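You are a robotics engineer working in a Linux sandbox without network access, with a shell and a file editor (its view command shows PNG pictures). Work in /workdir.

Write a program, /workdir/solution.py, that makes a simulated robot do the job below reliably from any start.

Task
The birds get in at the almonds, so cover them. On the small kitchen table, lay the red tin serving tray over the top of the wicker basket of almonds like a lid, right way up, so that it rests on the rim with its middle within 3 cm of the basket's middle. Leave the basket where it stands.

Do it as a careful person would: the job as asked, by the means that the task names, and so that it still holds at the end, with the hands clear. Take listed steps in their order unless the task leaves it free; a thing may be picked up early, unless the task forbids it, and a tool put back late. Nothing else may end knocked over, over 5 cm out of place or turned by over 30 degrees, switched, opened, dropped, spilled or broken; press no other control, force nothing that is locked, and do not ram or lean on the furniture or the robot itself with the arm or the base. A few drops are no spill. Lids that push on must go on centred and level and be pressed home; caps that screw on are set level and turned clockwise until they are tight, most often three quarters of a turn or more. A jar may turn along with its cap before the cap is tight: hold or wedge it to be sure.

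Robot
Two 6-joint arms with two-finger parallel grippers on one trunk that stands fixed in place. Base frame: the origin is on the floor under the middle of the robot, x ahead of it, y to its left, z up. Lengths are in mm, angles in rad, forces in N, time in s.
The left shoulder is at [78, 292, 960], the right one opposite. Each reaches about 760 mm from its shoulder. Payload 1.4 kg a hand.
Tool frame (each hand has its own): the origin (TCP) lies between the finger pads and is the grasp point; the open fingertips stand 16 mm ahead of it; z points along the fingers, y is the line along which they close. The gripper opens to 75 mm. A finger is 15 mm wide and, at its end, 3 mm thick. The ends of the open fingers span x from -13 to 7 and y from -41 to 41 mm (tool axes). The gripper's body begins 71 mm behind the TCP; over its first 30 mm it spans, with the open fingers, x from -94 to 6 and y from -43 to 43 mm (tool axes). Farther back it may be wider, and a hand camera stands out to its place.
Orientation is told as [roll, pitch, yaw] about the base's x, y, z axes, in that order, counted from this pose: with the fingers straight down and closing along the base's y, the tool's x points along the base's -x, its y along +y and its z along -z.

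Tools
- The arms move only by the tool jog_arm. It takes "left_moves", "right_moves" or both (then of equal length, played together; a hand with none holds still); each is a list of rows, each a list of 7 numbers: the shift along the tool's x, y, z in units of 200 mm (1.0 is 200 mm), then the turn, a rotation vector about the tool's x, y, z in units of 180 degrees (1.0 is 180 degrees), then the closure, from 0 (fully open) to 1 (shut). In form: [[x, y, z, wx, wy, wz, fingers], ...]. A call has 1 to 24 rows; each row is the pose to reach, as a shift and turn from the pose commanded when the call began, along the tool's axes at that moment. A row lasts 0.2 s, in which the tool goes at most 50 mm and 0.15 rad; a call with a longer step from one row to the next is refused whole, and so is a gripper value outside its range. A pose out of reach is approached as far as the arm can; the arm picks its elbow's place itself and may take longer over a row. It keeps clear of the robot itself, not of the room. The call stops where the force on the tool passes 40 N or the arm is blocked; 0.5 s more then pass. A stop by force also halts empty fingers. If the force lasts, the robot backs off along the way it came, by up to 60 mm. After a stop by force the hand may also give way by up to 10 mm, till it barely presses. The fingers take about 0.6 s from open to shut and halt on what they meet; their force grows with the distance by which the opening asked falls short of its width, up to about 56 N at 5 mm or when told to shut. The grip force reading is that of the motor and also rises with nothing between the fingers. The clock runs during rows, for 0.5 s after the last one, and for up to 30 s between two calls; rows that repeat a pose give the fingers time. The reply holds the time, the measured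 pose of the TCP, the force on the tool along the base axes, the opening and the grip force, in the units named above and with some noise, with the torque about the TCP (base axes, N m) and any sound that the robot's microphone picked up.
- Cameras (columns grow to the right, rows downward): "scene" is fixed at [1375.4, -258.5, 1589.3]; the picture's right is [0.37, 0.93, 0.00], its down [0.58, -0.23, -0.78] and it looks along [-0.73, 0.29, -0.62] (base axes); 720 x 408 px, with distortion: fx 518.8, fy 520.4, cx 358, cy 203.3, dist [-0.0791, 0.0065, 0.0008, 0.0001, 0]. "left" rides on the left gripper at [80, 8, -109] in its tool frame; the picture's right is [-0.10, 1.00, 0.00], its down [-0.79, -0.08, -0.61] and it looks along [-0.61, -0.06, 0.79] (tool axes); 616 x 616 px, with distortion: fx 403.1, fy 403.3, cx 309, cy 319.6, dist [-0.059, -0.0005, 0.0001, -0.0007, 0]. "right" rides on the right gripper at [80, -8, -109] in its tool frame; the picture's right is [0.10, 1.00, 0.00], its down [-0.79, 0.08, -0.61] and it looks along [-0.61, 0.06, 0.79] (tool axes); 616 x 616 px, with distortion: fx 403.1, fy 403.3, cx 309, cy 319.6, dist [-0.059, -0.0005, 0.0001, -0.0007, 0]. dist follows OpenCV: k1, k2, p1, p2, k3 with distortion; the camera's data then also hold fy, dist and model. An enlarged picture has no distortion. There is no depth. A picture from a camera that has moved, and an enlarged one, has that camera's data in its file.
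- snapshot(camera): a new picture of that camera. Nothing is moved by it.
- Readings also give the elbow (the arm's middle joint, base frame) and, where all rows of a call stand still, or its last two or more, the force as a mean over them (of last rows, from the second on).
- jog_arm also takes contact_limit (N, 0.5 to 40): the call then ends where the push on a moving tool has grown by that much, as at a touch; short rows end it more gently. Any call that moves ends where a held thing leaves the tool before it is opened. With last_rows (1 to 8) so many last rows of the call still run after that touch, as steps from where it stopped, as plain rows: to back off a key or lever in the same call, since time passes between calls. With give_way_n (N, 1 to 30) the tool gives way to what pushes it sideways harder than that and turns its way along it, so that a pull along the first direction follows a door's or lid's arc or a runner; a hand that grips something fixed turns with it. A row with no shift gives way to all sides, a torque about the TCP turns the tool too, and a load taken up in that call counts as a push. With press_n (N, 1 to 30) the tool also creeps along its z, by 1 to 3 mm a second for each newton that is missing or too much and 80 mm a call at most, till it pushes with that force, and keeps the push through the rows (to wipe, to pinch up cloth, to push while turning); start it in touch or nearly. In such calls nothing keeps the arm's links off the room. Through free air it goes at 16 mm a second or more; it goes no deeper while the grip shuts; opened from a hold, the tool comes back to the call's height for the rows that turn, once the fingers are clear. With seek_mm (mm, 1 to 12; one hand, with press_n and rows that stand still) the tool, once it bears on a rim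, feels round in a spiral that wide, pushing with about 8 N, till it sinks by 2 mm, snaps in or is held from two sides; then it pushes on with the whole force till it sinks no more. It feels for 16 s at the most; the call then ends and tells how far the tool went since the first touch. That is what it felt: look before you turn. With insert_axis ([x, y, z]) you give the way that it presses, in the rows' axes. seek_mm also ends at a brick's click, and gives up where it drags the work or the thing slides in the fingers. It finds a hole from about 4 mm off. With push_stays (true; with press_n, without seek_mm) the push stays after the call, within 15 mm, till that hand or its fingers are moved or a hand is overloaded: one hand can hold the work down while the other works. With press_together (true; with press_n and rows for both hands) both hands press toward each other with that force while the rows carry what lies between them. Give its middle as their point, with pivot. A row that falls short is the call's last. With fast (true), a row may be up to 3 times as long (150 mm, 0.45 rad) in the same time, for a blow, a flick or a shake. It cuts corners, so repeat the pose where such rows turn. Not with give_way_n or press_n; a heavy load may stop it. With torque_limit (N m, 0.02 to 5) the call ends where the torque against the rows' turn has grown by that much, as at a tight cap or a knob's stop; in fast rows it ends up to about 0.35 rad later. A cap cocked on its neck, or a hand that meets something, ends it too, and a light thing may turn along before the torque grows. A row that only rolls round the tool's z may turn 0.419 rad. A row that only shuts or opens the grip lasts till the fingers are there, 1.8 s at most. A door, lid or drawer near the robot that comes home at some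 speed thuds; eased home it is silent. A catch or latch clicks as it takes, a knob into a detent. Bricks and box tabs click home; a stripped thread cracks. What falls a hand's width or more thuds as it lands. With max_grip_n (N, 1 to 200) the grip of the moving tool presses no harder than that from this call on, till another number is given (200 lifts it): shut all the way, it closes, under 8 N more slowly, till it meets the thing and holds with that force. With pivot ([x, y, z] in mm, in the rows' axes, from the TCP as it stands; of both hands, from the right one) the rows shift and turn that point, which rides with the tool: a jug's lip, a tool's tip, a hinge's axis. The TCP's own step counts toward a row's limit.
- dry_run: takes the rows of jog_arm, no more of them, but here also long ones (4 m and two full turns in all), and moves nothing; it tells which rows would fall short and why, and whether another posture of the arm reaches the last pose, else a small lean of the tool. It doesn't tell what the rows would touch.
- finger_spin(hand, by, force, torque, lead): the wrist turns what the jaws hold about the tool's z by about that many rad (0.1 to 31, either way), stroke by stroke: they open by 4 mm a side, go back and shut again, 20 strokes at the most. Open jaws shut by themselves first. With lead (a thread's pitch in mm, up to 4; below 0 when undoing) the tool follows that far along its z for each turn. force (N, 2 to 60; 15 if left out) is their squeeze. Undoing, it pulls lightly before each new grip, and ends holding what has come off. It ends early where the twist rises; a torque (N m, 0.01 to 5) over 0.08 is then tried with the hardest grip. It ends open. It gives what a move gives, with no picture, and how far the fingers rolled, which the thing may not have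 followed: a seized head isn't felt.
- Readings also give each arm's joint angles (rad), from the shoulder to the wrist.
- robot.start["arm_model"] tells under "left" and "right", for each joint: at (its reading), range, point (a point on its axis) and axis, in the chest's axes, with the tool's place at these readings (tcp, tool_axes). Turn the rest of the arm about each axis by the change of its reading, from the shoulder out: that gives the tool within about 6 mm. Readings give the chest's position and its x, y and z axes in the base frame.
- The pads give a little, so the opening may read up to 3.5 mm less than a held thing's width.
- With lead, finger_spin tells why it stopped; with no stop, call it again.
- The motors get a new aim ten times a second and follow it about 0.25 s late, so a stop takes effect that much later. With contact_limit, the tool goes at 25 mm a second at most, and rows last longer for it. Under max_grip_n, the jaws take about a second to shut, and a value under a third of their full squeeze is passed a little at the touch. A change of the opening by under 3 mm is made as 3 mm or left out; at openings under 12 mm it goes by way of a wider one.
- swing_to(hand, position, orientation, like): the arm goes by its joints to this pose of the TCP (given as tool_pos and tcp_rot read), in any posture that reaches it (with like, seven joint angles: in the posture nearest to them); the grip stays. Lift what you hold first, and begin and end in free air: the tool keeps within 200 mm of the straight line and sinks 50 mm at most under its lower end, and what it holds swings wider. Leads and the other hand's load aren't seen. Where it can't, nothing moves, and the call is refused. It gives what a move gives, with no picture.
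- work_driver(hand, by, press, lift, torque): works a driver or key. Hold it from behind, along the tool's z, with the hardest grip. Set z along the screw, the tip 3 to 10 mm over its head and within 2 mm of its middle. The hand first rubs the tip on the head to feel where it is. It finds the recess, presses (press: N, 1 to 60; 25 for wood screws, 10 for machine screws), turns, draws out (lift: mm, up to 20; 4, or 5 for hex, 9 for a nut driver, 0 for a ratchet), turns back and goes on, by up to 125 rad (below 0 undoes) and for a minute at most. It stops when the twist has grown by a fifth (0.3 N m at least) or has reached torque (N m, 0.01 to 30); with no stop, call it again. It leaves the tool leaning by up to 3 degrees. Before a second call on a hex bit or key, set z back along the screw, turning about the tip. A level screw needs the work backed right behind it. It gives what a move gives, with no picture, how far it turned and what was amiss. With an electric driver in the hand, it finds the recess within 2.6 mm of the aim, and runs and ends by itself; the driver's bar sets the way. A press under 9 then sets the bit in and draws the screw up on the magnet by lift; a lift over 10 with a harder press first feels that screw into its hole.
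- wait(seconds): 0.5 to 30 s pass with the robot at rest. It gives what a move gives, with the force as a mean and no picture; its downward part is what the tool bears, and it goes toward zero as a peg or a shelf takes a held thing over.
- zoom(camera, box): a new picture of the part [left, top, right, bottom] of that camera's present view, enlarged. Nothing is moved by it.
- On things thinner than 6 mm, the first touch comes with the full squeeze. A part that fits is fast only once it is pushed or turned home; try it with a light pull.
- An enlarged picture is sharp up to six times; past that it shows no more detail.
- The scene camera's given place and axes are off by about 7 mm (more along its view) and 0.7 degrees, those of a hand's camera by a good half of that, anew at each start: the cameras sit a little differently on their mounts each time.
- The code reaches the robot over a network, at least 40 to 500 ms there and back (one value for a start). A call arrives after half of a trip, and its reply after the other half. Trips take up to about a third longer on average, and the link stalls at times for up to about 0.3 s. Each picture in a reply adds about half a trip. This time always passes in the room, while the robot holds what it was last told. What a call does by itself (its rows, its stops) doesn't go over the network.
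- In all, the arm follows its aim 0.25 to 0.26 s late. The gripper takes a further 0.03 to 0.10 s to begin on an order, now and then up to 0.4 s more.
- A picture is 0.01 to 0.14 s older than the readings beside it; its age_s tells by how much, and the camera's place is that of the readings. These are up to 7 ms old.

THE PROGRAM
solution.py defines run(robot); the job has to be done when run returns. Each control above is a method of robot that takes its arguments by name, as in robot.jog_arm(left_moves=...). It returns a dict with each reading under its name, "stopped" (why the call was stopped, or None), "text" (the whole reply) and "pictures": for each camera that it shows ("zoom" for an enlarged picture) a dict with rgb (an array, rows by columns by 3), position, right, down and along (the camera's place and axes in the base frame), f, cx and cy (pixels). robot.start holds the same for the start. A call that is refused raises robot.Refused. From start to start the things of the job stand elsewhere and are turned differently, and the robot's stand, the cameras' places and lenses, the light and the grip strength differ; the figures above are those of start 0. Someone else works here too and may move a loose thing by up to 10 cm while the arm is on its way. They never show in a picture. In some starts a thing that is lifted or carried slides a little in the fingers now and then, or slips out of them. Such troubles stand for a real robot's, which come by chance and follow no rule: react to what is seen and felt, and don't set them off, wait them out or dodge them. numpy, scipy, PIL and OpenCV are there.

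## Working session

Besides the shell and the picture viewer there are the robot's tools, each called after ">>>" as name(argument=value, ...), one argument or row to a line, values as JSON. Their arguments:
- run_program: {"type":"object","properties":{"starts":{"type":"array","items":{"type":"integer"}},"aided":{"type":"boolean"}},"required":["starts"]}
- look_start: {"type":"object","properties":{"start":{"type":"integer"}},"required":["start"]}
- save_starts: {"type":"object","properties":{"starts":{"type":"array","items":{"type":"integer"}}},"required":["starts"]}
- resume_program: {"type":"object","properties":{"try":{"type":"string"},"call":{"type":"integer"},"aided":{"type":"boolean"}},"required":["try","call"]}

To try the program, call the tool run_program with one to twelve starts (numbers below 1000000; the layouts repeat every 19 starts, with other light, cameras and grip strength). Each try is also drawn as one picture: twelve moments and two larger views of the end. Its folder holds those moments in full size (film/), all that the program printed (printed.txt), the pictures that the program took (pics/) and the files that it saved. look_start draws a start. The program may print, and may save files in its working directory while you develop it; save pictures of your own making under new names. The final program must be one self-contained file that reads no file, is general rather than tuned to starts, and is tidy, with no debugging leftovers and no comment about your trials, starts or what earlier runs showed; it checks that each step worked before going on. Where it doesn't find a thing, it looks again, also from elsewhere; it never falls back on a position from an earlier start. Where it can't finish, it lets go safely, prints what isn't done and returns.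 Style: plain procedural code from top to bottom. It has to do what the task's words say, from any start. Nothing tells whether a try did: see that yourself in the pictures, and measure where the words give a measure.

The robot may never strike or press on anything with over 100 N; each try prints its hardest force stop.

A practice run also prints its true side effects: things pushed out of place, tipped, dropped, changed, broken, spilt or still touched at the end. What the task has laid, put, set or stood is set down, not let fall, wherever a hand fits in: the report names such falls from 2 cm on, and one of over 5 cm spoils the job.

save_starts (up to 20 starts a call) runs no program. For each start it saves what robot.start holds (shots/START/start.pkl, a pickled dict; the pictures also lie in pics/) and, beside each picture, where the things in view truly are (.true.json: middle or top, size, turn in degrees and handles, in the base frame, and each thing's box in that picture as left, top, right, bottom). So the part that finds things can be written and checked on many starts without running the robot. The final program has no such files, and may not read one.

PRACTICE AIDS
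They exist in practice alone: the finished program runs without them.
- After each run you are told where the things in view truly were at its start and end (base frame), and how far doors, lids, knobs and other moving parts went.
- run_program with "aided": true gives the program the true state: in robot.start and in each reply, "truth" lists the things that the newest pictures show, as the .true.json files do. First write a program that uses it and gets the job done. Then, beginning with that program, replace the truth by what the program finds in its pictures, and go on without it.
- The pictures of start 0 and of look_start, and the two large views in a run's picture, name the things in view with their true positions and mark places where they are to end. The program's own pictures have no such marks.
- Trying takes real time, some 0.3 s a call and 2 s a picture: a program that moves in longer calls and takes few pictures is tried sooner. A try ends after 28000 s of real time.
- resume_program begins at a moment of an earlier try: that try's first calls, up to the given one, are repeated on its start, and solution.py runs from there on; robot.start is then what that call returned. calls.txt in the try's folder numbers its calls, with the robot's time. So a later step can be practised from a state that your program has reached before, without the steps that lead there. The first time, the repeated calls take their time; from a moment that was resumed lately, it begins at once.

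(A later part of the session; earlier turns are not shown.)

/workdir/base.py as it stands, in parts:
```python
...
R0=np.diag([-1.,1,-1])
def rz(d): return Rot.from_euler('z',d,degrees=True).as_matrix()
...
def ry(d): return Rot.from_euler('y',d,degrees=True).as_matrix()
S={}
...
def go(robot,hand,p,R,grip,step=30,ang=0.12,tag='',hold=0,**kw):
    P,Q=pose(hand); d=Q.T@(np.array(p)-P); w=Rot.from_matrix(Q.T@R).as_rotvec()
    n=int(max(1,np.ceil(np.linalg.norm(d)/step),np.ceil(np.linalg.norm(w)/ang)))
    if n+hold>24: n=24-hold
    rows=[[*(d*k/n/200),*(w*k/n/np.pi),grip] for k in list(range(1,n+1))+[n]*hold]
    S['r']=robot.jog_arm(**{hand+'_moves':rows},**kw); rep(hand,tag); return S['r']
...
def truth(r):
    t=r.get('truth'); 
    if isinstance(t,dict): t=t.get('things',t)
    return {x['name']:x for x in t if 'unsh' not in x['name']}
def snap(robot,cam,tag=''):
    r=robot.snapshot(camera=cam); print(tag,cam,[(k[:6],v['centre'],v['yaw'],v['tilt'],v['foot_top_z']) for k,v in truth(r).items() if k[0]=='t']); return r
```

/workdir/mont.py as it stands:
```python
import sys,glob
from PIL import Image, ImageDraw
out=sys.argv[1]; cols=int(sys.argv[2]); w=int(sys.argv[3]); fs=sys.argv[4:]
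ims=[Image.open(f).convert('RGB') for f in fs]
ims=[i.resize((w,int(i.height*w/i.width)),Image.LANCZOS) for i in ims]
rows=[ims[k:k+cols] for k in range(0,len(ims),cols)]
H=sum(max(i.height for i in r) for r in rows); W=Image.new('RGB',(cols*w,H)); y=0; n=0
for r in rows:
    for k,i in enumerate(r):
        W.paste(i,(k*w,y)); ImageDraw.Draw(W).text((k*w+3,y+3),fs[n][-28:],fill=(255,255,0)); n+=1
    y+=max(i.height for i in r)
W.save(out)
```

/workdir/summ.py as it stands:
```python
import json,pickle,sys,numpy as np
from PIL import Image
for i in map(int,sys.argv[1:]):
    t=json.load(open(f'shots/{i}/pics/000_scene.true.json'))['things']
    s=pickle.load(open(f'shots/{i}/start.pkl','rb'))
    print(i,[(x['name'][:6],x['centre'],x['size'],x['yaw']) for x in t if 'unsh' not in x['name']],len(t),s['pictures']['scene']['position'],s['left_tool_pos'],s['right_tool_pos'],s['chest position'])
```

```bash
cd /workdir; python3 summ.py $(seq 19 58) | sed 's/\[320.0, 220.0, 22.0\], //; s/\[170.0, 130.0, 30.0\], //; s/(.yellow[^)]*)//' | cut -c1-130; python3 mont.py m.png 5 360 $(for i in $(seq 19 58); do echo shots/$i/pics/000_scene.png; done)
```

```text
19 [('tin se', [700.0, 21.0, 771.0], 135.0), ('almond', [502.0, 205.0, 775.0], 45.0), ] 12 [ 957.9 -164.5 1530.3] [319.8, 233.3, 9
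20 [('tin se', [434.0, -474.0, 771.0], 90.0), ('almond', [450.0, -210.0, 775.0], 0.0)] 11 [ 992.7 -157.4 1370. ] [268.4, -27.4, 94
21 [('tin se', [608.0, -31.0, 771.0], 135.0), ('almond', [431.0, 205.0, 775.0], 45.0), ] 12 [ 902.4  410.3 1455.9] [284.3, 171.8, 
22 [('tin se', [614.0, -47.0, 771.0], 135.0), ('almond', [431.0, 205.0, 775.0], 45.0), ] 12 [ 868.4 -398.7 1463. ] [346.6, 184.7, 
23 [('tin se', [605.0, -65.0, 771.0], 135.0), ('almond', [431.0, 205.0, 775.0], 45.0), ] 12 [1417.6   41.2 1540.7] [343.8, 193.1, 
24 [('tin se', [684.0, 12.0, 771.0], 135.0), ('almond', [467.0, 240.0, 775.0], 45.0)] 11 [ 512.4  614.7 1460.1] [288.5, 165.5, 102
25 [('tin se', [682.0, 109.0, 771.0], 135.0), ('almond', [502.0, 276.0, 775.0], 45.0)] 11 [1096.8   43.3 1405.3] [286.9, 267.3, 10
26 [('tin se', [650.0, -28.0, 771.0], 135.0), ('almond', [467.0, 240.0, 775.0], 45.0), ] 12 [ 912.2 -353.8 1485. ] [362.0, 279.6, 
27 [('tin se', [660.0, 57.0, 771.0], 135.0), ('almond', [467.0, 240.0, 775.0], 45.0), ] 12 [1124.7  -92.8 1331.8] [311.9, 240.3, 1
28 [('tin se', [669.0, 7.0, 771.0], 135.0), ('almond', [431.0, 205.0, 775.0], 45.0), ] 12 [1074.6 -188.8 1410.1] [281.4, 180.3, 10
29 [('tin se', [613.0, 13.0, 771.0], 135.0), ('almond', [467.0, 240.0, 775.0], 45.0), ] 12 [1295.6 -554.2 2071.1] [305.0, 252.0, 9
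30 [('tin se', [642.0, 40.0, 771.0], 135.0), ('almond', [502.0, 276.0, 775.0], 45.0)] 11 [ 860.1  412.7 1539.9] [273.6, 193.3, 102
31 [('tin se', [682.0, 32.0, 771.0], 135.0), ('almond', [502.0, 205.0, 775.0], 45.0), ] 12 [1408.   -33.2 1582.2] [342.9, 195.2, 9
32 [('tin se', [598.0, -51.0, 771.0], 135.0), ('almond', [431.0, 205.0, 775.0], 45.0), ] 12 [1072.7  365.8 1314.3] [336.6, 203.2, 
33 [('tin se', [614.0, 34.0, 771.0], 135.0), ('almond', [431.0, 205.0, 775.0], 45.0), ] 12 [1065.7  -65.8 1393.8] [339.7, 202.8, 9
34 [('tin se', [641.0, 32.0, 771.0], 135.0), ('almond', [467.0, 240.0, 775.0], 45.0), ] 12 [1115.7 -135.4 1337.9] [311.7, 243.2, 9
35 [('tin se', [712.0, 70.0, 771.0], 135.0), ('almond', [537.0, 240.0, 775.0], 45.0), ] 12 [1087.5 -242.5 1351. ] [308.0, 245.4, 9
36 [('tin se', [619.0, 30.0, 771.0], 135.0), ('almond', [467.0, 240.0, 775.0], 45.0), ] 12 [1029.   300.5 1393.7] [289.9, 267.6, 9
37 [('tin se', [624.0, 50.0, 771.0], 135.0), ('almond', [502.0, 276.0, 775.0], 45.0)] 11 [1133.7 -175.6 1313.5] [308.0, 245.2, 100
38 [('tin se', [700.0, 21.0, 771.0], 135.0), ('almond', [502.0, 205.0, 775.0], 45.0)] 11 [1054.1 -194.4 1435.4] [286.8, 169.0, 100
39 [('tin se', [434.0, -474.0, 771.0], 90.0), ('almond', [450.0, -210.0, 775.0], 0.0), ] 12 [1307.2    8.7 1501. ] [269.3, -18.7, 
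40 [('tin se', [608.0, -31.0, 771.0], 135.0), ('almond', [431.0, 205.0, 775.0], 45.0), ] 12 [ 812.8  457.4 1476. ] [350.0, 178.5, 
41 [('tin se', [614.0, -47.0, 771.0], 135.0), ('almond', [431.0, 205.0, 775.0], 45.0), ] 12 [1356.7 -120.6 1620.7] [294.1, 153.7, 
42 [('tin se', [605.0, -65.0, 771.0], 135.0), ('almond', [431.0, 205.0, 775.0], 45.0), ] 12 [1112.9 -547.  1690.1] [339.4, 202.4, 
43 [('tin se', [684.0, 12.0, 771.0], 135.0), ('almond', [467.0, 240.0, 775.0], 45.0), ] 12 [1190.9   50.4 1301.3] [332.4, 213.9, 9
44 [('tin se', [682.0, 110.0, 771.0], 135.0), ('almond', [502.0, 276.0, 775.0], 45.0)] 11 [1485.1   73.6 1470.2] [298.0, 257.3, 10
45 [('tin se', [650.0, -28.0, 771.0], 135.0), ('almond', [467.0, 240.0, 775.0], 45.0), ] 12 [1464.8   74.  1534.7] [320.6, 229.8, 
46 [('tin se', [660.0, 57.0, 771.0], 135.0), ('almond', [467.0, 240.0, 775.0], 45.0)] 11 [1016.9   29.3 1484.2] [270.1, 193.7, 102
47 [('tin se', [669.0, 7.0, 771.0], 135.0), ('almond', [431.0, 205.0, 775.0], 45.0), ] 12 [1277.8  -11.1 1750. ] [337.1, 203.6, 94
48 [('tin se', [613.0, 13.0, 771.0], 135.0), ('almond', [467.0, 240.0, 775.0], 45.0), ] 12 [ 951.7  477.  1362.5] [321.0, 234.0, 9
49 [('tin se', [642.0, 39.0, 771.0], 135.0), ('almond', [502.0, 276.0, 775.0], 45.0), ] 12 [ 852.9 -318.7 1506. ] [374.2, 346.0, 9
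50 [('tin se', [682.0, 32.0, 771.0], 135.0), ('almond', [502.0, 205.0, 775.0], 45.0)] 11 [1438.6 -137.9 1519.2] [286.8, 172.7, 100
51 [('tin se', [598.0, -51.0, 771.0], 135.0), ('almond', [431.0, 205.0, 775.0], 45.0), ] 12 [ 925.  -105.5 1542.8] [370.5, 198.7, 
52 [('tin se', [614.0, 34.0, 771.0], 135.0), ('almond', [431.0, 205.0, 775.0], 45.0), ] 12 [ 702.   549.7 1459.4] [339.7, 204.5, 9
53 [('tin se', [641.0, 32.0, 771.0], 135.0), ('almond', [467.0, 240.0, 775.0], 45.0), ] 12 [1129.3   86.5 1354. ] [311.5, 241.9, 9
54 [('tin se', [712.0, 70.0, 771.0], 135.0), ('almond', [537.0, 240.0, 775.0], 45.0)] 11 [1124.     7.6 1402.6] [313.0, 238.8, 101
55 [('tin se', [619.0, 30.0, 771.0], 135.0), ('almond', [467.0, 240.0, 775.0], 45.0), ] 12 [1325.   -68.9 1655.4] [326.9, 222.5, 9
56 [('tin se', [624.0, 50.0, 771.0], 135.0), ('almond', [502.0, 276.0, 775.0], 45.0), ] 12 [ 906.8 -152.2 1555.8] [314.2, 237.6, 9
57 [('tin se', [700.0, 21.0, 771.0], 135.0), ('almond', [502.0, 205.0, 775.0], 45.0), ] 12 [1172.4  111.9 1339.8] [336.0, 273.2, 9
58 [('tin se', [434.0, -474.0, 771.0], 90.0), ('almond', [450.0, -210.0, 775.0], 0.0)] 11 [ 960.6 -434.4 1460.4] [269.5, -10.9, 94
```

View /workdir/m.png

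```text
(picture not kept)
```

```bash
cd /workdir; ls; cat > col.py <<'E'
import numpy as np, cv2, pickle
from PIL import Image
rows=[]
for i in [4,22,42,53,56,44]:
    s=pickle.load(open(f'shots/{i}/start.pkl','rb'))
    im=cv2.GaussianBlur(s['pictures']['scene']['rgb'].astype(np.float32),(0,0),0.7)
    R,G,B=im[...,0],im[...,1],im[...,2]; T=R+G+B+30
    red=(R-G-np.abs(G-B))/T
    wick=np.minimum((R-G)*2,(G-B))/T
    def show(x,k): return cv2.applyColorMap(np.clip(x*k+64,0,255).astype(np.uint8),cv2.COLORMAP_TURBO)[...,::-1]
    rows.append(np.hstack([s['pictures']['scene']['rgb'],show(red,500),show(wick,1000)]))
Image.fromarray(np.vstack(rows)).resize((1440,int(408*6*2/3))).save('m.png')
E
python3 col.py
```

```text
base.py
h.png
kin.py
m.png
m0.png
m12.png
m18.png
m6.png
mont.py
pics
runs
shots
solution.py
start0
summ.py
```

View /workdir/m.png

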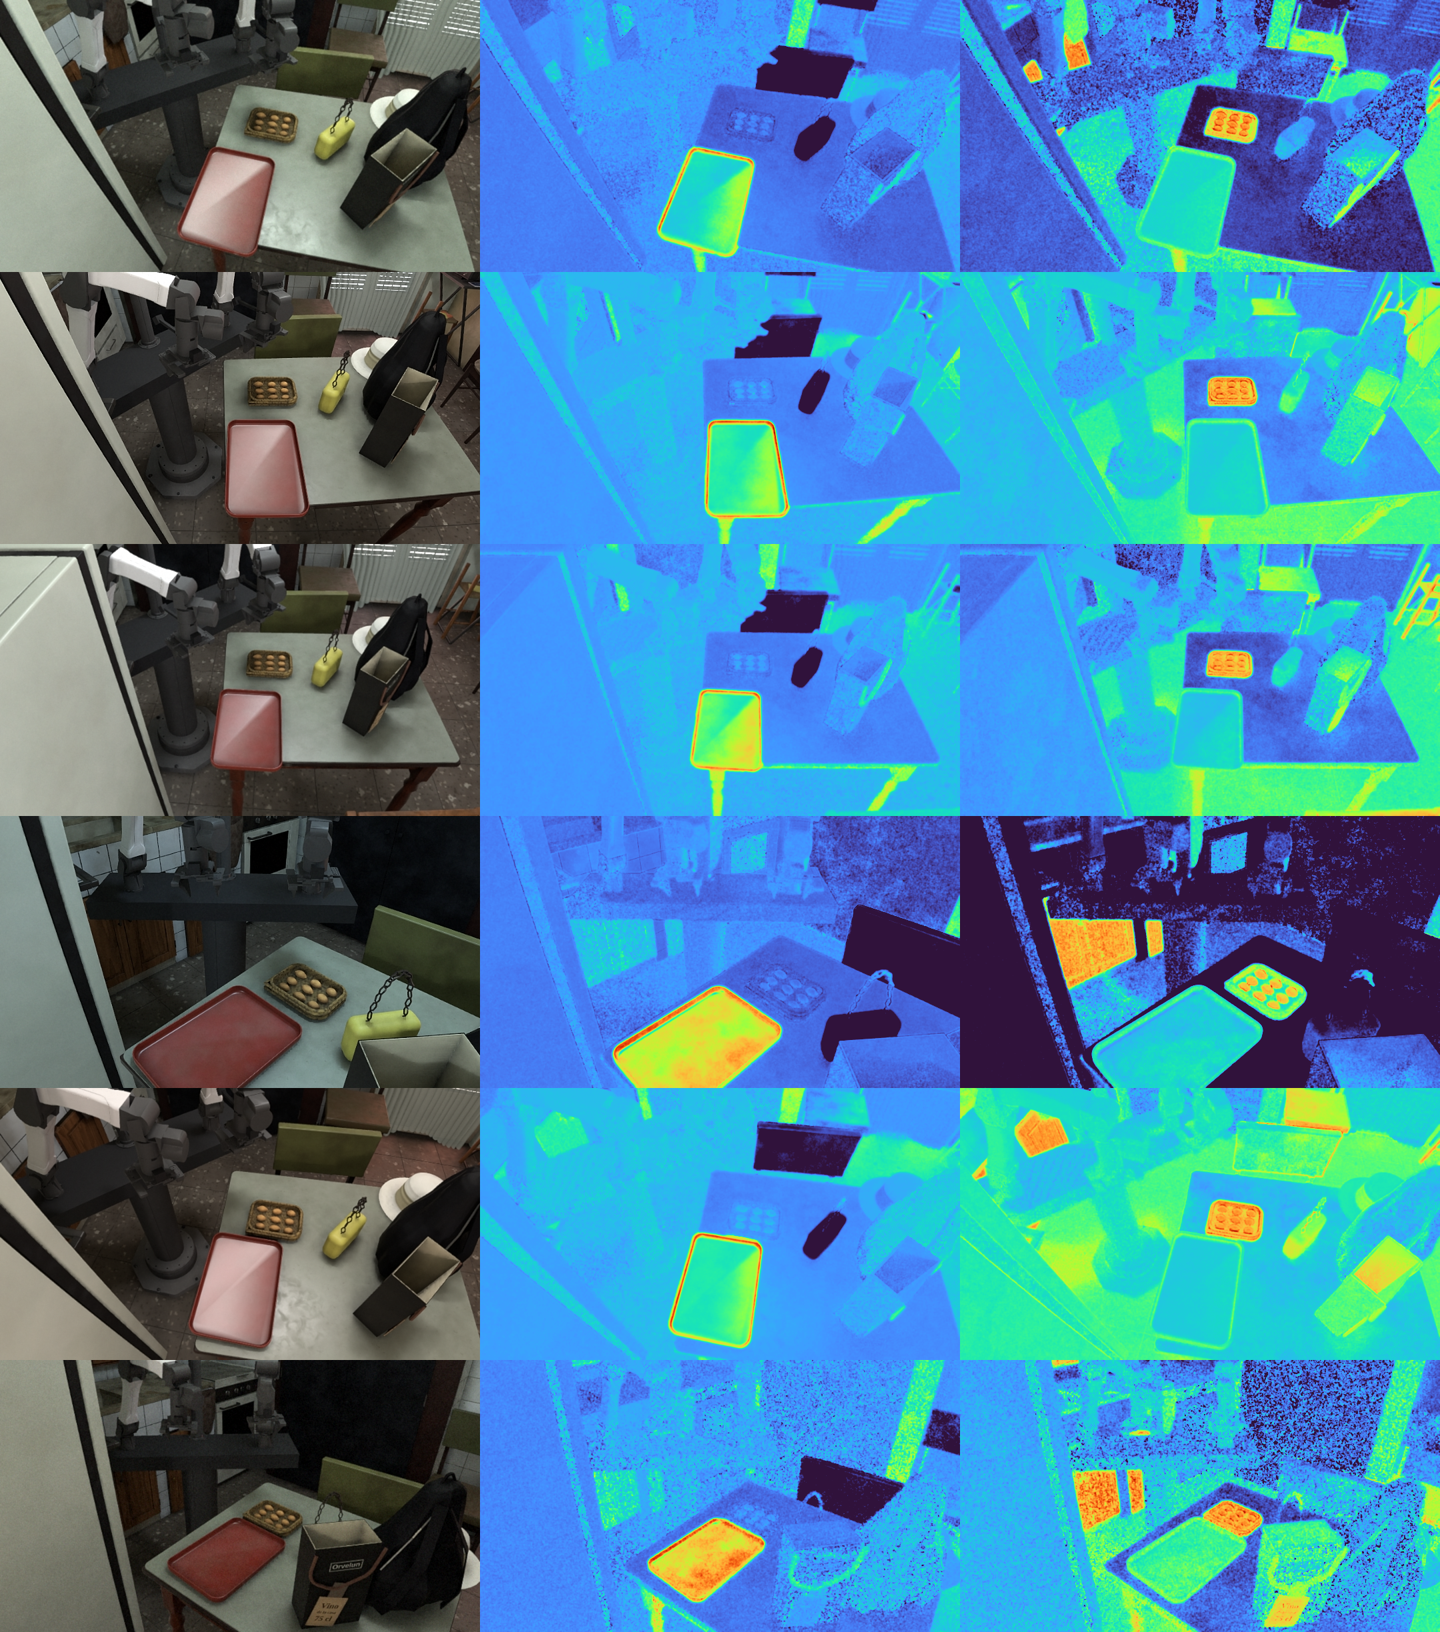

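```bash
cd /workdir; cat base.py > solution.py; cat >> solution.py <<'E'
def proj(p,X):
    d=np.array(X)-p['position']; z=d@p['along']; return np.array([p['cx']+p['f']*(d@p['right'])/z,p['cy']+p['f']*(d@p['down'])/z])
def run(robot):
    S['r']=robot.start
    T=truth(robot.start)
    c=np.array(T['tin serving tray']['centre']); b=np.array(T['almond basket']['centre'])
    sc=robot.start['pictures']['scene']
    for X,w in ((c,110),(b,55),(c+[-100,-150,0],30)):
        q=proj(sc,X); r=robot.zoom(camera='scene',box=[int(q[0]-w),int(q[1]-w*0.8),int(q[0]+w),int(min(408,q[1]+w*0.8))])
        print({k:(v if k!='rgb' else v.shape) for k,v in r['pictures']['zoom'].items()}, r.keys())
    h='right'
    for p,R in (((330,-470,980),ry(-5)@R0),((330,-470,900),ry(-15)@rz(-60)@R0),((300,-440,860),ry(-25)@R0),((290,-400,830),rz(-20)@ry(-35)@R0)):
        go(robot,h,p,R,0,tag='view'); snap(robot,'right')
    robot.zoom(camera='right',box=[200,150,400,350])
    h='left'
    go(robot,h,(330,-30,900),rz(-90)@ry(-35)@R0,0,tag='view'); snap(robot,'left')
    robot.zoom(camera='left',box=[200,150,400,350])
    robot.zoom(camera='left',box=[150,230,470,310])
E
```

```text
(no output)
```

>>> run_program(
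  starts=[1],
  aided=true,
)

```text
start 1: the program ran to its end; ended at 14 s after 16 calls; force stops 0; side effects: serving tray lies in almond basket, not on its rim; picture: runs/006_start1/film.png
truly, at the start (base frame, mm): tin serving tray middle [434.0, -474.0, 771.0], turned 90.0 degrees; almond basket middle [450.0, -210.0, 775.0], turned 0.0 degrees; unshelled almond middle [401.0, -173.0, 775.0], turned 0.0 degrees; unshelled almond middle [402.0, -212.0, 775.0], turned -2.0 degrees; unshelled almond middle [452.0, -175.0, 775.0], turned 4.0 degrees; unshelled almond middle [403.0, -244.0, 775.0], turned 4.0 degrees; unshelled almond middle [450.0, -209.0, 775.0], turned -10.0 degrees; unshelled almond middle [452.0, -244.0, 775.0], turned 4.0 degrees; unshelled almond middle [499.0, -173.0, 775.0], turned -8.0 degrees; unshelled almond middle [497.0, -209.0, 775.0], turned -8.0 degrees; unshelled almond middle [496.0, -245.0, 775.0], turned 9.0 degrees; yellow purse middle [665.0, -250.0, 868.0], turned 55.0 degrees
truly, at the end (base frame, mm): tin serving tray middle [434.0, -474.0, 771.0], turned 90.0 degrees; almond basket middle [450.0, -210.0, 775.0], turned 0.0 degrees; unshelled almond middle [403.0, -244.0, 775.0], turned 4.0 degrees; unshelled almond middle [401.0, -173.0, 775.0], turned 0.0 degrees; unshelled almond middle [402.0, -212.0, 775.0], turned -2.0 degrees; unshelled almond middle [452.0, -175.0, 775.0], turned 4.0 degrees; unshelled almond middle [452.0, -244.0, 775.0], turned 4.0 degrees; unshelled almond middle [450.0, -209.0, 775.0], turned -10.0 degrees; unshelled almond middle [499.0, -173.0, 775.0], turned -8.0 degrees; unshelled almond middle [496.0, -245.0, 775.0], turned 9.0 degrees; unshelled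 almond middle [497.0, -209.0, 775.0], turned -8.0 degrees; yellow purse middle [665.0, -250.0, 868.0], turned 55.0 degrees
{'position': array([ 151.1, -907.2, 1411.5]), 'right': array([ 0.95, -0.33,  0.  ]), 'down': array([-0.22, -0.65, -0.73]), 'along': array([ 0.24,  0.69, -0.69]), 'f': 986.1, 'cx': 202.0, 'cy': 54.1, 'age_s': 0.114, 'rgb': (411, 720, 3)} dict_keys(['stopped', 'text', '2.29 times; it has an f, cx and cy of its own', 'truth', 'pictures'])
{'position': array([ 151.1, -907.2, 1411.5]), 'right': array([ 0.95, -0.33,  0.  ]), 'down': array([-0.22, -0.65, -0.73]), 'along': array([ 0.24,  0.69, -0.69]), 'f': 2007.9, 'cx': 247.2, 'cy': 324.1, 'age_s': 0.097, 'rgb': (411, 720, 3)} dict_keys(['stopped', 'text', '4.67 times; it has an f, cx and cy of its own', 'truth', 'pictures'])
{'position': array([ 151.1, -907.2, 1411.5]), 'right': array([ 0.95, -0.33,  0.  ]), 'down': array([-0.22, -0.65, -0.73]), 'along': array([ 0.24,  0.69, -0.69]), 'f': 3559.6, 'cx': -68.5, 'cy': -1069.5, 'age_s': 0.09, 'rgb': (411, 720, 3)} dict_keys(['stopped', 'text', '8.28 times; it has an f, cx and cy of its own', 'truth', 'pictures'])
view t 2.2 right [326.4, -469.0, 981.4] [-0.23 -4.41  0.  ] F [-6.0, 3.4, -2.9] T [0.01, 0.04, -0.06] open 75.0 0.1  [-0.52  0.25  0.    1.53  1.29  1.54 -0.52] []
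 right [('tin se', [434.0, -474.0, 771.0], 90.0, 0, [760.0, 782.0])]
view t 5.0 right [333.1, -470.9, 897.4] [ 13.12  -7.39 -60.28] F [2.9, -2.0, 0.5] T [-0.03, 0.08, 0.05] open 75.0 0.0  [-0.69  0.21  0.    1.94  0.8   1.4   0.36] []
 right [('tin se', [434.0, -474.0, 771.0], 90.0, 0, [760.0, 782.0])]
view t 7.7 right [299.5, -441.0, 860.0] [  0.29 -24.92  -1.6 ] F [3.1, -3.0, 0.3] T [0.02, 0.09, -0.07] open 75.0 0.0  [-0.59 -0.05  0.    2.38  0.44  1.34 -0.52] []
 right [('tin se', [434.0, -474.0, 771.0], 90.0, 0, [760.0, 782.0])]
view t 9.5 right [292.3, -400.5, 831.7] [  0.11 -35.41 -19.02] F [0.2, 0.0, 1.5] T [0.0, 0.08, 0.05] open 75.0 0.0  [-0.43 -0.24  0.    2.75  0.01  1.51 -0.08] []
 right [('tin se', [434.0, -474.0, 771.0], 90.0, 0, [760.0, 782.0])]
view t 13.5 left [330.5, -30.1, 898.0] [ -0.29 -34.38 -89.44] F [2.2, -3.1, -1.0] T [0.04, 0.04, 0.07] open 75.0 0.0  [ 0.79  0.36  0.    1.78  0.55  1.16 -0.68] []
 left [('tin se', [434.0, -474.0, 771.0], 90.0, 0, [760.0, 782.0])]
```

```bash
cd /workdir/runs/006_start1/pics; python3 ../../../mont.py ../../../m.png 3 500 $(ls *.png | grep -v ^000 | sed -n '1,3p;5p;7,11p')
```

```text
(no output)
```

View /workdir/m.png

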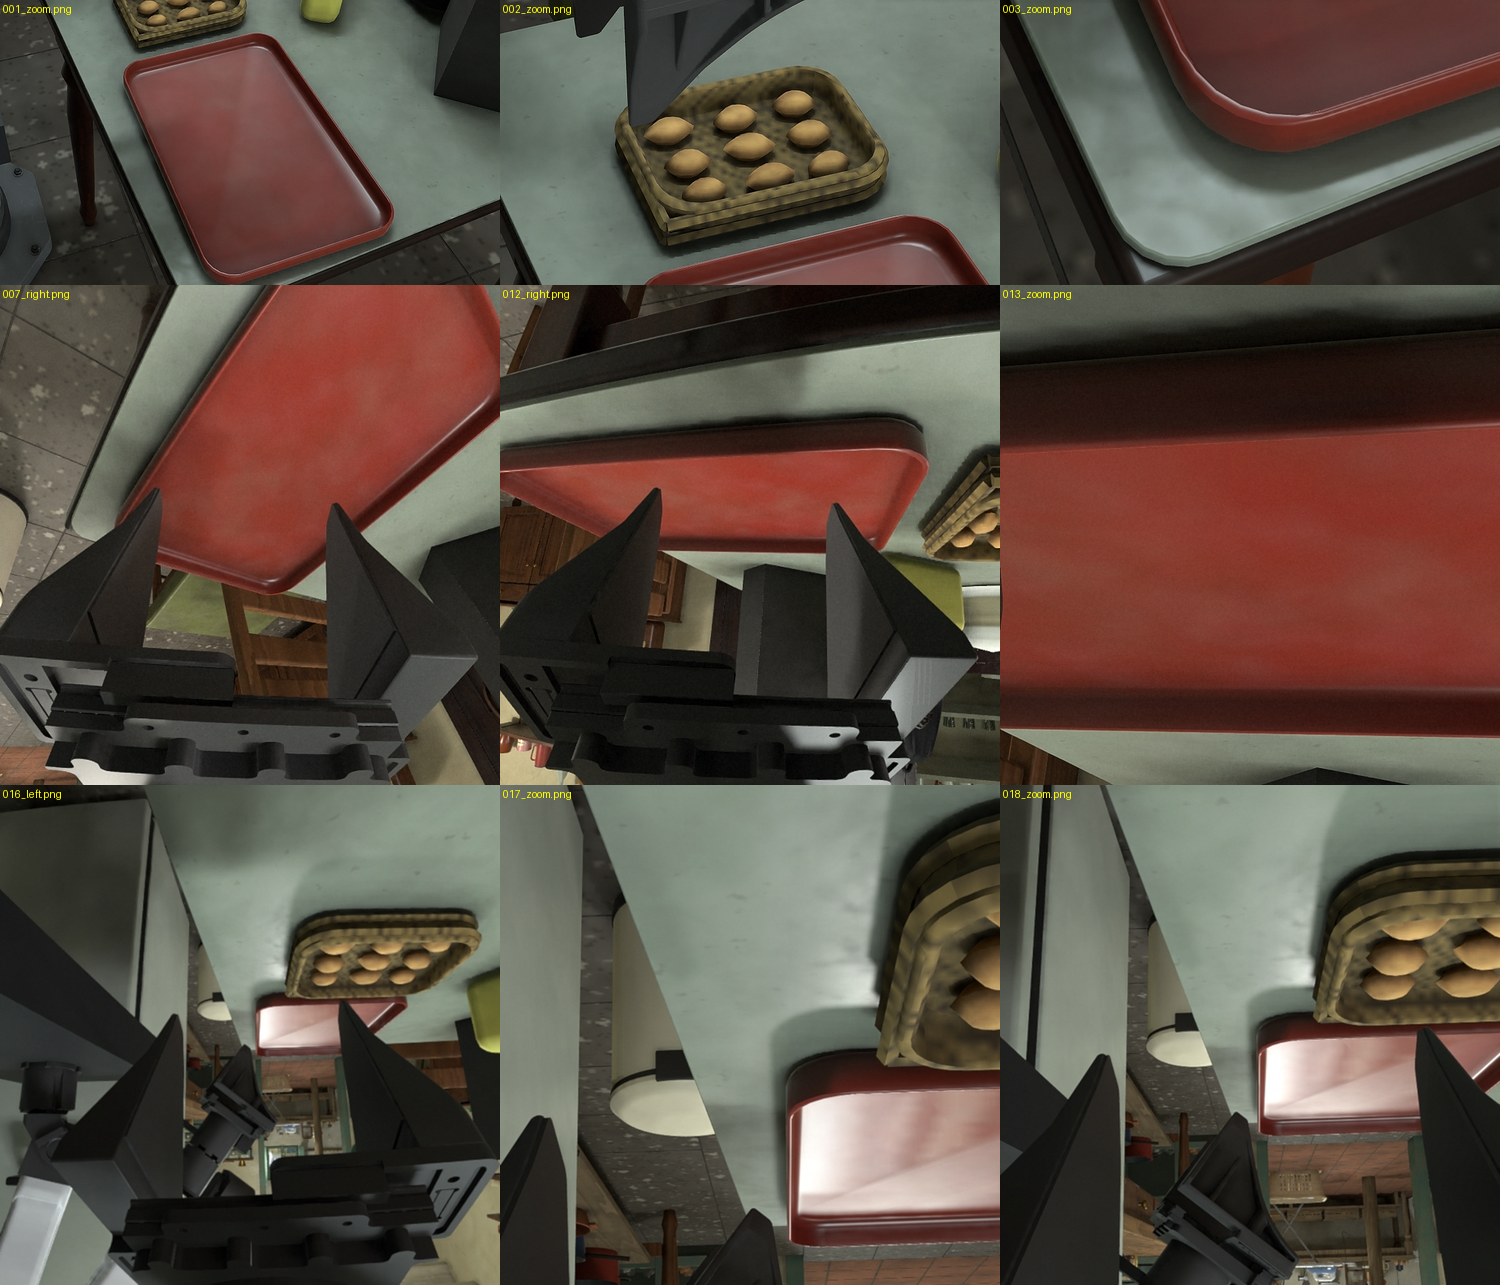

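```bash
cd /workdir; cat > vis.py <<'E'
import numpy as np, cv2
from scipy.spatial.transform import Rotation as Rot
from scipy.ndimage import map_coordinates, gaussian_filter1d
TABLE=760.
def frame(R=np.eye(3),p=(0,0,0)):
    T=np.eye(4); T[:3,:3]=R; T[:3,3]=p; return T
def turn(axis,deg): return Rot.from_euler(axis,deg,degrees=True).as_matrix()
def apply(T,X): return X@T[:3,:3].T+T[:3,3]
def project(pic,X):
    d=X-pic['position']; z=d@pic['along']; zz=np.maximum(z,1.)
    x,y=d@pic['right']/zz,d@pic['down']/zz; r2=x*x+y*y
    ok=(z>30)&(r2<2.)
    k1,k2,p1,p2,k3=pic.get('dist',np.zeros(5)); r2=np.minimum(r2,2.)
    s=1+r2*(k1+r2*(k2+r2*k3))
    u=pic['cx']+pic['f']*(x*s+2*p1*x*y+p2*(r2+2*x*x)); v=pic['cy']+pic.get('fy',pic['f'])*(y*s+p1*(r2+2*y*y)+2*p2*x*y)
    h,w=pic['rgb'].shape[:2]
    return np.stack([u,v],-1), ok&(u>2)&(u<w-3)&(v>2)&(v<h-3)
def outline(hx,hy,r,step=5.):
    P=[];N=[]
    for k in range(4):
        a,b=(hx,hy) if k%2==0 else (hy,hx)
        n=int(2*(b-r)/step); t=(np.arange(n)+.5)/n*2*(b-r)-(b-r)
        m=max(2,int(r*np.pi/2/step)); f=(np.arange(m)+.5)/m*np.pi/2
        nn=np.r_[np.tile([1.,0,0],(n,1)),np.c_[np.cos(f),np.sin(f),0*f]]
        pp=np.r_[np.c_[0*t+a,t,0*t],[a-r,b-r,0]+r*nn[n:]]
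        Q=turn('z',90*k); P.append(pp@Q.T); N.append(nn@Q.T)
    return np.vstack(P),np.vstack(N)
def shape(hx,hy,r,profile):
    P,N=outline(hx,hy,r)
    return np.stack([P-i*N+[0,0,z] for i,z in profile],1), np.cross([0,0,1.],N), N
def redness(pic,c=20):
    R,G,B=cv2.split(cv2.GaussianBlur(pic['rgb'].astype(np.float32),(0,0),0.8))
    return (R-G-np.abs(G-B))/(R+G+B+c)
def wickerness(pic):
    R,G,B=cv2.split(cv2.GaussianBlur(pic['rgb'].astype(np.float32),(0,0),0.8))
    return np.minimum(2*(R-G),G-B)/(R+G+B+30)
def edges(pic,M,sh,T,reach,least):
    rings,tang,N=sh
    W=apply(T,rings); uv,ok=project(pic,W)
    t=project(pic,W[:,0]+tang@T[:3,:3].T)[0]-uv[:,0]; t/=np.linalg.norm(t,axis=1,keepdims=True)+1e-9
    n=np.c_[-t[:,1],t[:,0]]
    j=np.argmax(np.einsum('ijk,ik->ij',uv,n),1); i=np.arange(len(j))
    X,uv,ok,W=rings[i,j],uv[i,j],ok[i,j],W[i,j]
    scale=pic['f']/np.maximum((W-pic['position'])@pic['along'],30)
    X,uv,n,t,scale,j,i=[a[ok] for a in (X,uv,n,t,scale,j,i)]
    if not len(X): return X,uv,n,scale,np.zeros(0,bool),j,i
    half=np.clip(reach*scale,2.5,60); s=np.arange(-66,67)
    prof=[]
    for side in (-2,0,2):
        q=uv[:,None]+s[None,:,None]*n[:,None]+side*t[:,None]
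        prof.append(map_coordinates(M,[q[...,1],q[...,0]],order=1,mode='nearest'))
    g=-gaussian_filter1d(np.array(prof),1.3,axis=2,order=1)
    g=(g.mean(0)+g.min(0))/2
    k=np.argmax(np.where(np.abs(s)<=half[:,None]+1,g,-1),1); a=np.arange(len(k))
    l,c,r=g[a,k-1],g[a,k],g[a,k+1]
    good=(c>least)&(c>=l)&(c>=r)
    off=s[k]+np.clip(0.5*(l-r)/np.minimum(l-2*c+r,-1e-9),-.5,.5)
    return X,uv+off[:,None]*n,n,scale,good,j,i
def nudge(T,x): return frame(Rot.from_rotvec(np.radians(x[3:])).as_matrix()@T[:3,:3],T[:3,3]+x[:3])
def fit(pic,M,sh,T,sig,reaches=(25,15,8,5,3,2),least=0.015,dbg=False):
    x=np.zeros(6); sig=np.array(sig,float)
    for reach in reaches:
        X,q,n,scale,good,j,i=edges(pic,M,sh,nudge(T,x),reach,least)
        if good.sum()<15: return None
        seen=len(good)
        X,q,n,scale,j,i=[a[good] for a in (X,q,n,scale,j,i)]
        res=lambda x:np.sum((project(pic,apply(nudge(T,x),X))[0]-q)*n,1)/scale
        noise=np.hypot(0.5/scale,np.where(j==0,0.5,1.2))*2
        for it in range(5):
            r=res(x); J=np.stack([(res(x+d)-r)/.01 for d in np.eye(6)*.01],1)
            w=1/(1+(r/max(reach/5,.8))**2)**1.5/noise**2
            H=J.T@(J*w[:,None])+np.diag(sig**-2.)
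            x=x-np.linalg.solve(H,J.T@(w*r)+x/sig**2)
    r=res(x); inl=np.abs(r)<np.maximum(1.5,1/scale)
    out=dict(T=nudge(T,x),n=int(inl.sum()),seen=seen,sd=np.sqrt(np.diag(np.linalg.inv(H))),rms=np.sqrt(np.mean(r[inl]**2)) if inl.any() else 9,q=q,inl=inl,r=r,j=j,i=i)
    return out
def search(pic,M,hx,hy,r,z,band,window=(150,1000,-750,600),px=5.,step=4):
    xs=np.arange(window[0],window[1],px); ys=np.arange(window[2],window[3],px)
    G=np.stack(np.broadcast_arrays(xs[None],ys[:,None],z),-1)
    uv,ok=project(pic,G); top=cv2.remap(M,uv.astype(np.float32),None,cv2.INTER_LINEAR)*ok
    return top.astype(np.float32),ok,xs,ys
def load(path):
    import json
    from PIL import Image
    p=json.load(open(path+'.json')); p={k:(np.array(v) if isinstance(v,list) else v) for k,v in p.items()}
    p['rgb']=np.array(Image.open(path+'.png').convert('RGB')); return p
def draw(pic,sh,T,f=None):
    im=pic['rgb'].copy()
    for k,c in ((0,(0,255,255)),(-1,(0,100,255))):
        uv,ok=project(pic,apply(T,sh[0][:,k]))
        for u in uv[ok]: cv2.circle(im,tuple(int(round(a)) for a in u),1,c,-1)
    if f:
        for u,g in zip(f['q'],f['inl']): cv2.circle(im,tuple(int(round(a)) for a in u),1,(0,255,0) if g else (255,0,255),-1)
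    return im
def desc(T):
    e=Rot.from_matrix(T[:3,:3]).as_euler('xyz',degrees=True); return np.r_[T[:3,3],e].round(1)
E
cat > t1.py <<'E'
from vis import *
import glob
np.set_printoptions(precision=2,suppress=True,linewidth=200)
fs=sorted(f[:-4] for f in glob.glob('runs/006_start1/pics/*.png'))
use=[f for f in fs if f[-8:] in('001_zoom','5_right') or f.endswith(('000_right','005_right','007_right','009_right','010_right','012_right','000_scene'))]
pics=[load(f) for f in use]; Ms=[redness(p) for p in pics]
T0=frame(turn('z',0),(434,-474,760))
sh=shape(110,160,30,[(0,21.5),(1,3)])
Ts=[]
for f,p,M in zip(use,pics,Ms):
    o=fit(p,M,sh,T0,(30,30,20,5,5,5),reaches=(30,25,15,8,5,3,2)); Ts.append(o['T']); print(f[-9:],desc(o['T']),o['n'],o['seen'],round(o['rms'],2),o['sd'])
def score(hx,hy,r,i,z):
    sh=shape(hx,hy,r,[(0,21.5),(i,z)]); s=[]
    for p,M,T in zip(pics,Ms,Ts):
        o=fit(p,M,sh,T,(30,30,20,5,5,5),reaches=(4,3,3)); s.append(np.mean(np.minimum(np.abs(o['r']),1.5)))
    return np.round(np.mean(s),3),np.array(s)
for r in (22,25,28,30,33): print('r',r,*score(110,160,r,1,3))
for i,z in ((0,3),(2,3),(3,3),(5,3),(0,6),(2,6),(3,1),(5,1),(7,1)): print('iz',i,z,*score(110,160,28,i,z))
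for hx in (109,111): print(hx,*score(hx,160,28,2,3))
E
python3 t1.py
```

```text
000_right [ 422.  -476.5  750.7    0.     3.    -2. ] 175 204 0.52 [0.46 0.31 0.69 0.33 0.32 0.21]
000_scene [ 438.8 -460.7  741.2    1.     1.1    0.2] 204 204 0.42 [0.96 1.23 1.95 0.33 0.42 0.25]
/001_zoom [ 439.1 -461.6  742.5    0.8    0.8    0.1] 199 200 0.48 [0.69 0.88 1.31 0.23 0.27 0.16]
005_right [ 427.7 -472.6  752.     0.1    2.4   -2.5] 164 204 0.62 [0.37 0.42 0.42 0.38 0.23 0.25]
007_right [ 433.3 -466.6  753.3    0.3    2.6   -3.2] 118 149 0.47 [0.62 0.7  0.55 0.34 0.26 0.45]
010_right [ 431.5 -472.   749.1    1.6    1.8   -1.3] 150 188 0.22 [0.59 0.63 0.32 0.23 0.14 0.33]
012_right [ 431.4 -473.4  745.7    1.4    1.5   -1.5] 154 196 0.28 [1.05 0.45 0.41 0.19 0.14 0.25]
r 22 0.396 [0.48 0.42 0.33 0.55 0.52 0.21 0.26]
r 25 0.357 [0.44 0.41 0.28 0.45 0.5  0.2  0.23]
r 28 0.335 [0.34 0.34 0.24 0.53 0.47 0.21 0.21]
r 30 0.342 [0.42 0.29 0.29 0.55 0.46 0.18 0.21]
r 33 0.362 [0.49 0.3  0.35 0.54 0.45 0.18 0.21]
iz 0 3 0.364 [0.37 0.32 0.27 0.62 0.53 0.22 0.23]
iz 2 3 0.318 [0.36 0.36 0.22 0.43 0.44 0.22 0.2 ]
iz 3 3 0.302 [0.32 0.37 0.25 0.35 0.39 0.22 0.21]
iz 5 3 0.325 [0.33 0.38 0.42 0.33 0.33 0.26 0.23]
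iz 0 6 0.34 [0.34 0.35 0.25 0.53 0.48 0.2  0.23]
iz 2 6 0.315 [0.32 0.38 0.26 0.36 0.4  0.24 0.25]
iz 3 1 0.315 [0.36 0.36 0.22 0.4  0.44 0.2  0.23]
iz 5 1 0.299 [0.32 0.37 0.27 0.34 0.35 0.21 0.23]
iz 7 1 0.312 [0.33 0.5  0.24 0.33 0.3  0.25 0.24]
109 0.274 [0.3  0.3  0.15 0.34 0.38 0.23 0.2 ]
111 0.376 [0.41 0.43 0.32 0.52 0.5  0.22 0.24]
```

```bash
cd /workdir; cat > t2.py <<'E'
from vis import *
import glob,json
np.set_printoptions(precision=2,suppress=True,linewidth=200)
D=[]
for i in range(59):
    p=load(f'shots/{i}/pics/000_scene'); t=json.load(open(f'shots/{i}/pics/000_scene.true.json'))['things'][0]
    D.append((p,redness(p),frame(turn('z',t['yaw']-90),[*t['centre'][:2],760])))
for hx,hy,r,i,z in ((110,160,28,3,3),(109,159,28,3,3),(108.5,158.5,27,2,3),(108,158,27,2,3),(109,159,28,2,2)):
    sh=shape(hx,hy,r,[(0,21.5),(i,z)]); E=[];s=[]
    for p,M,T in D:
        o=fit(p,M,sh,T,(30,30,20,5,5,5),reaches=(30,25,15,8,5,3,2))
        E.append(np.r_[o['T'][:3,3]-T[:3,3],np.degrees(Rot.from_matrix(o['T'][:3,:3]@T[:3,:3].T).as_rotvec()),(o['T'][:3,3]-T[:3,3])@p['along'],o['n']/o['seen']]); s.append(np.mean(np.minimum(np.abs(o['r']),1.5)))
    E=np.array(E); print((hx,hy,r,i,z),np.mean(s).round(3),np.median(E,0),E.std(0),E[:,-1].min())
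E
python3 t2.py
```

```text
(110, 160, 28, 3, 3) 0.406 [-1.35  0.12 -2.99  0.6   0.38 -0.22  4.12  0.94] [8.3  9.19 8.44 0.99 0.74 0.53 9.97 0.05] 0.79
(109, 159, 28, 3, 3) 0.391 [ 0.82 -0.41  1.27  0.39  0.43 -0.19 -1.73  0.94] [8.35 9.15 8.33 0.91 0.78 0.49 9.93 0.05] 0.795
(108.5, 158.5, 27, 2, 3) 0.398 [ 0.98 -0.38  2.46  0.3   0.35 -0.16 -1.99  0.94] [ 8.23  9.29  8.52  0.89  0.7   0.48 10.17  0.05] 0.795
(108, 158, 27, 2, 3) 0.393 [ 2.71 -0.65  5.46  0.18  0.3  -0.15 -5.46  0.94] [ 8.38  9.52  8.58  0.88  0.69  0.47 10.25  0.05] 0.795
(109, 159, 28, 2, 2) 0.377 [-0.37 -0.31 -0.5   0.47  0.26 -0.19  1.34  0.95] [ 8.19  9.27  8.6   0.92  0.74  0.5  10.28  0.05] 0.795
```

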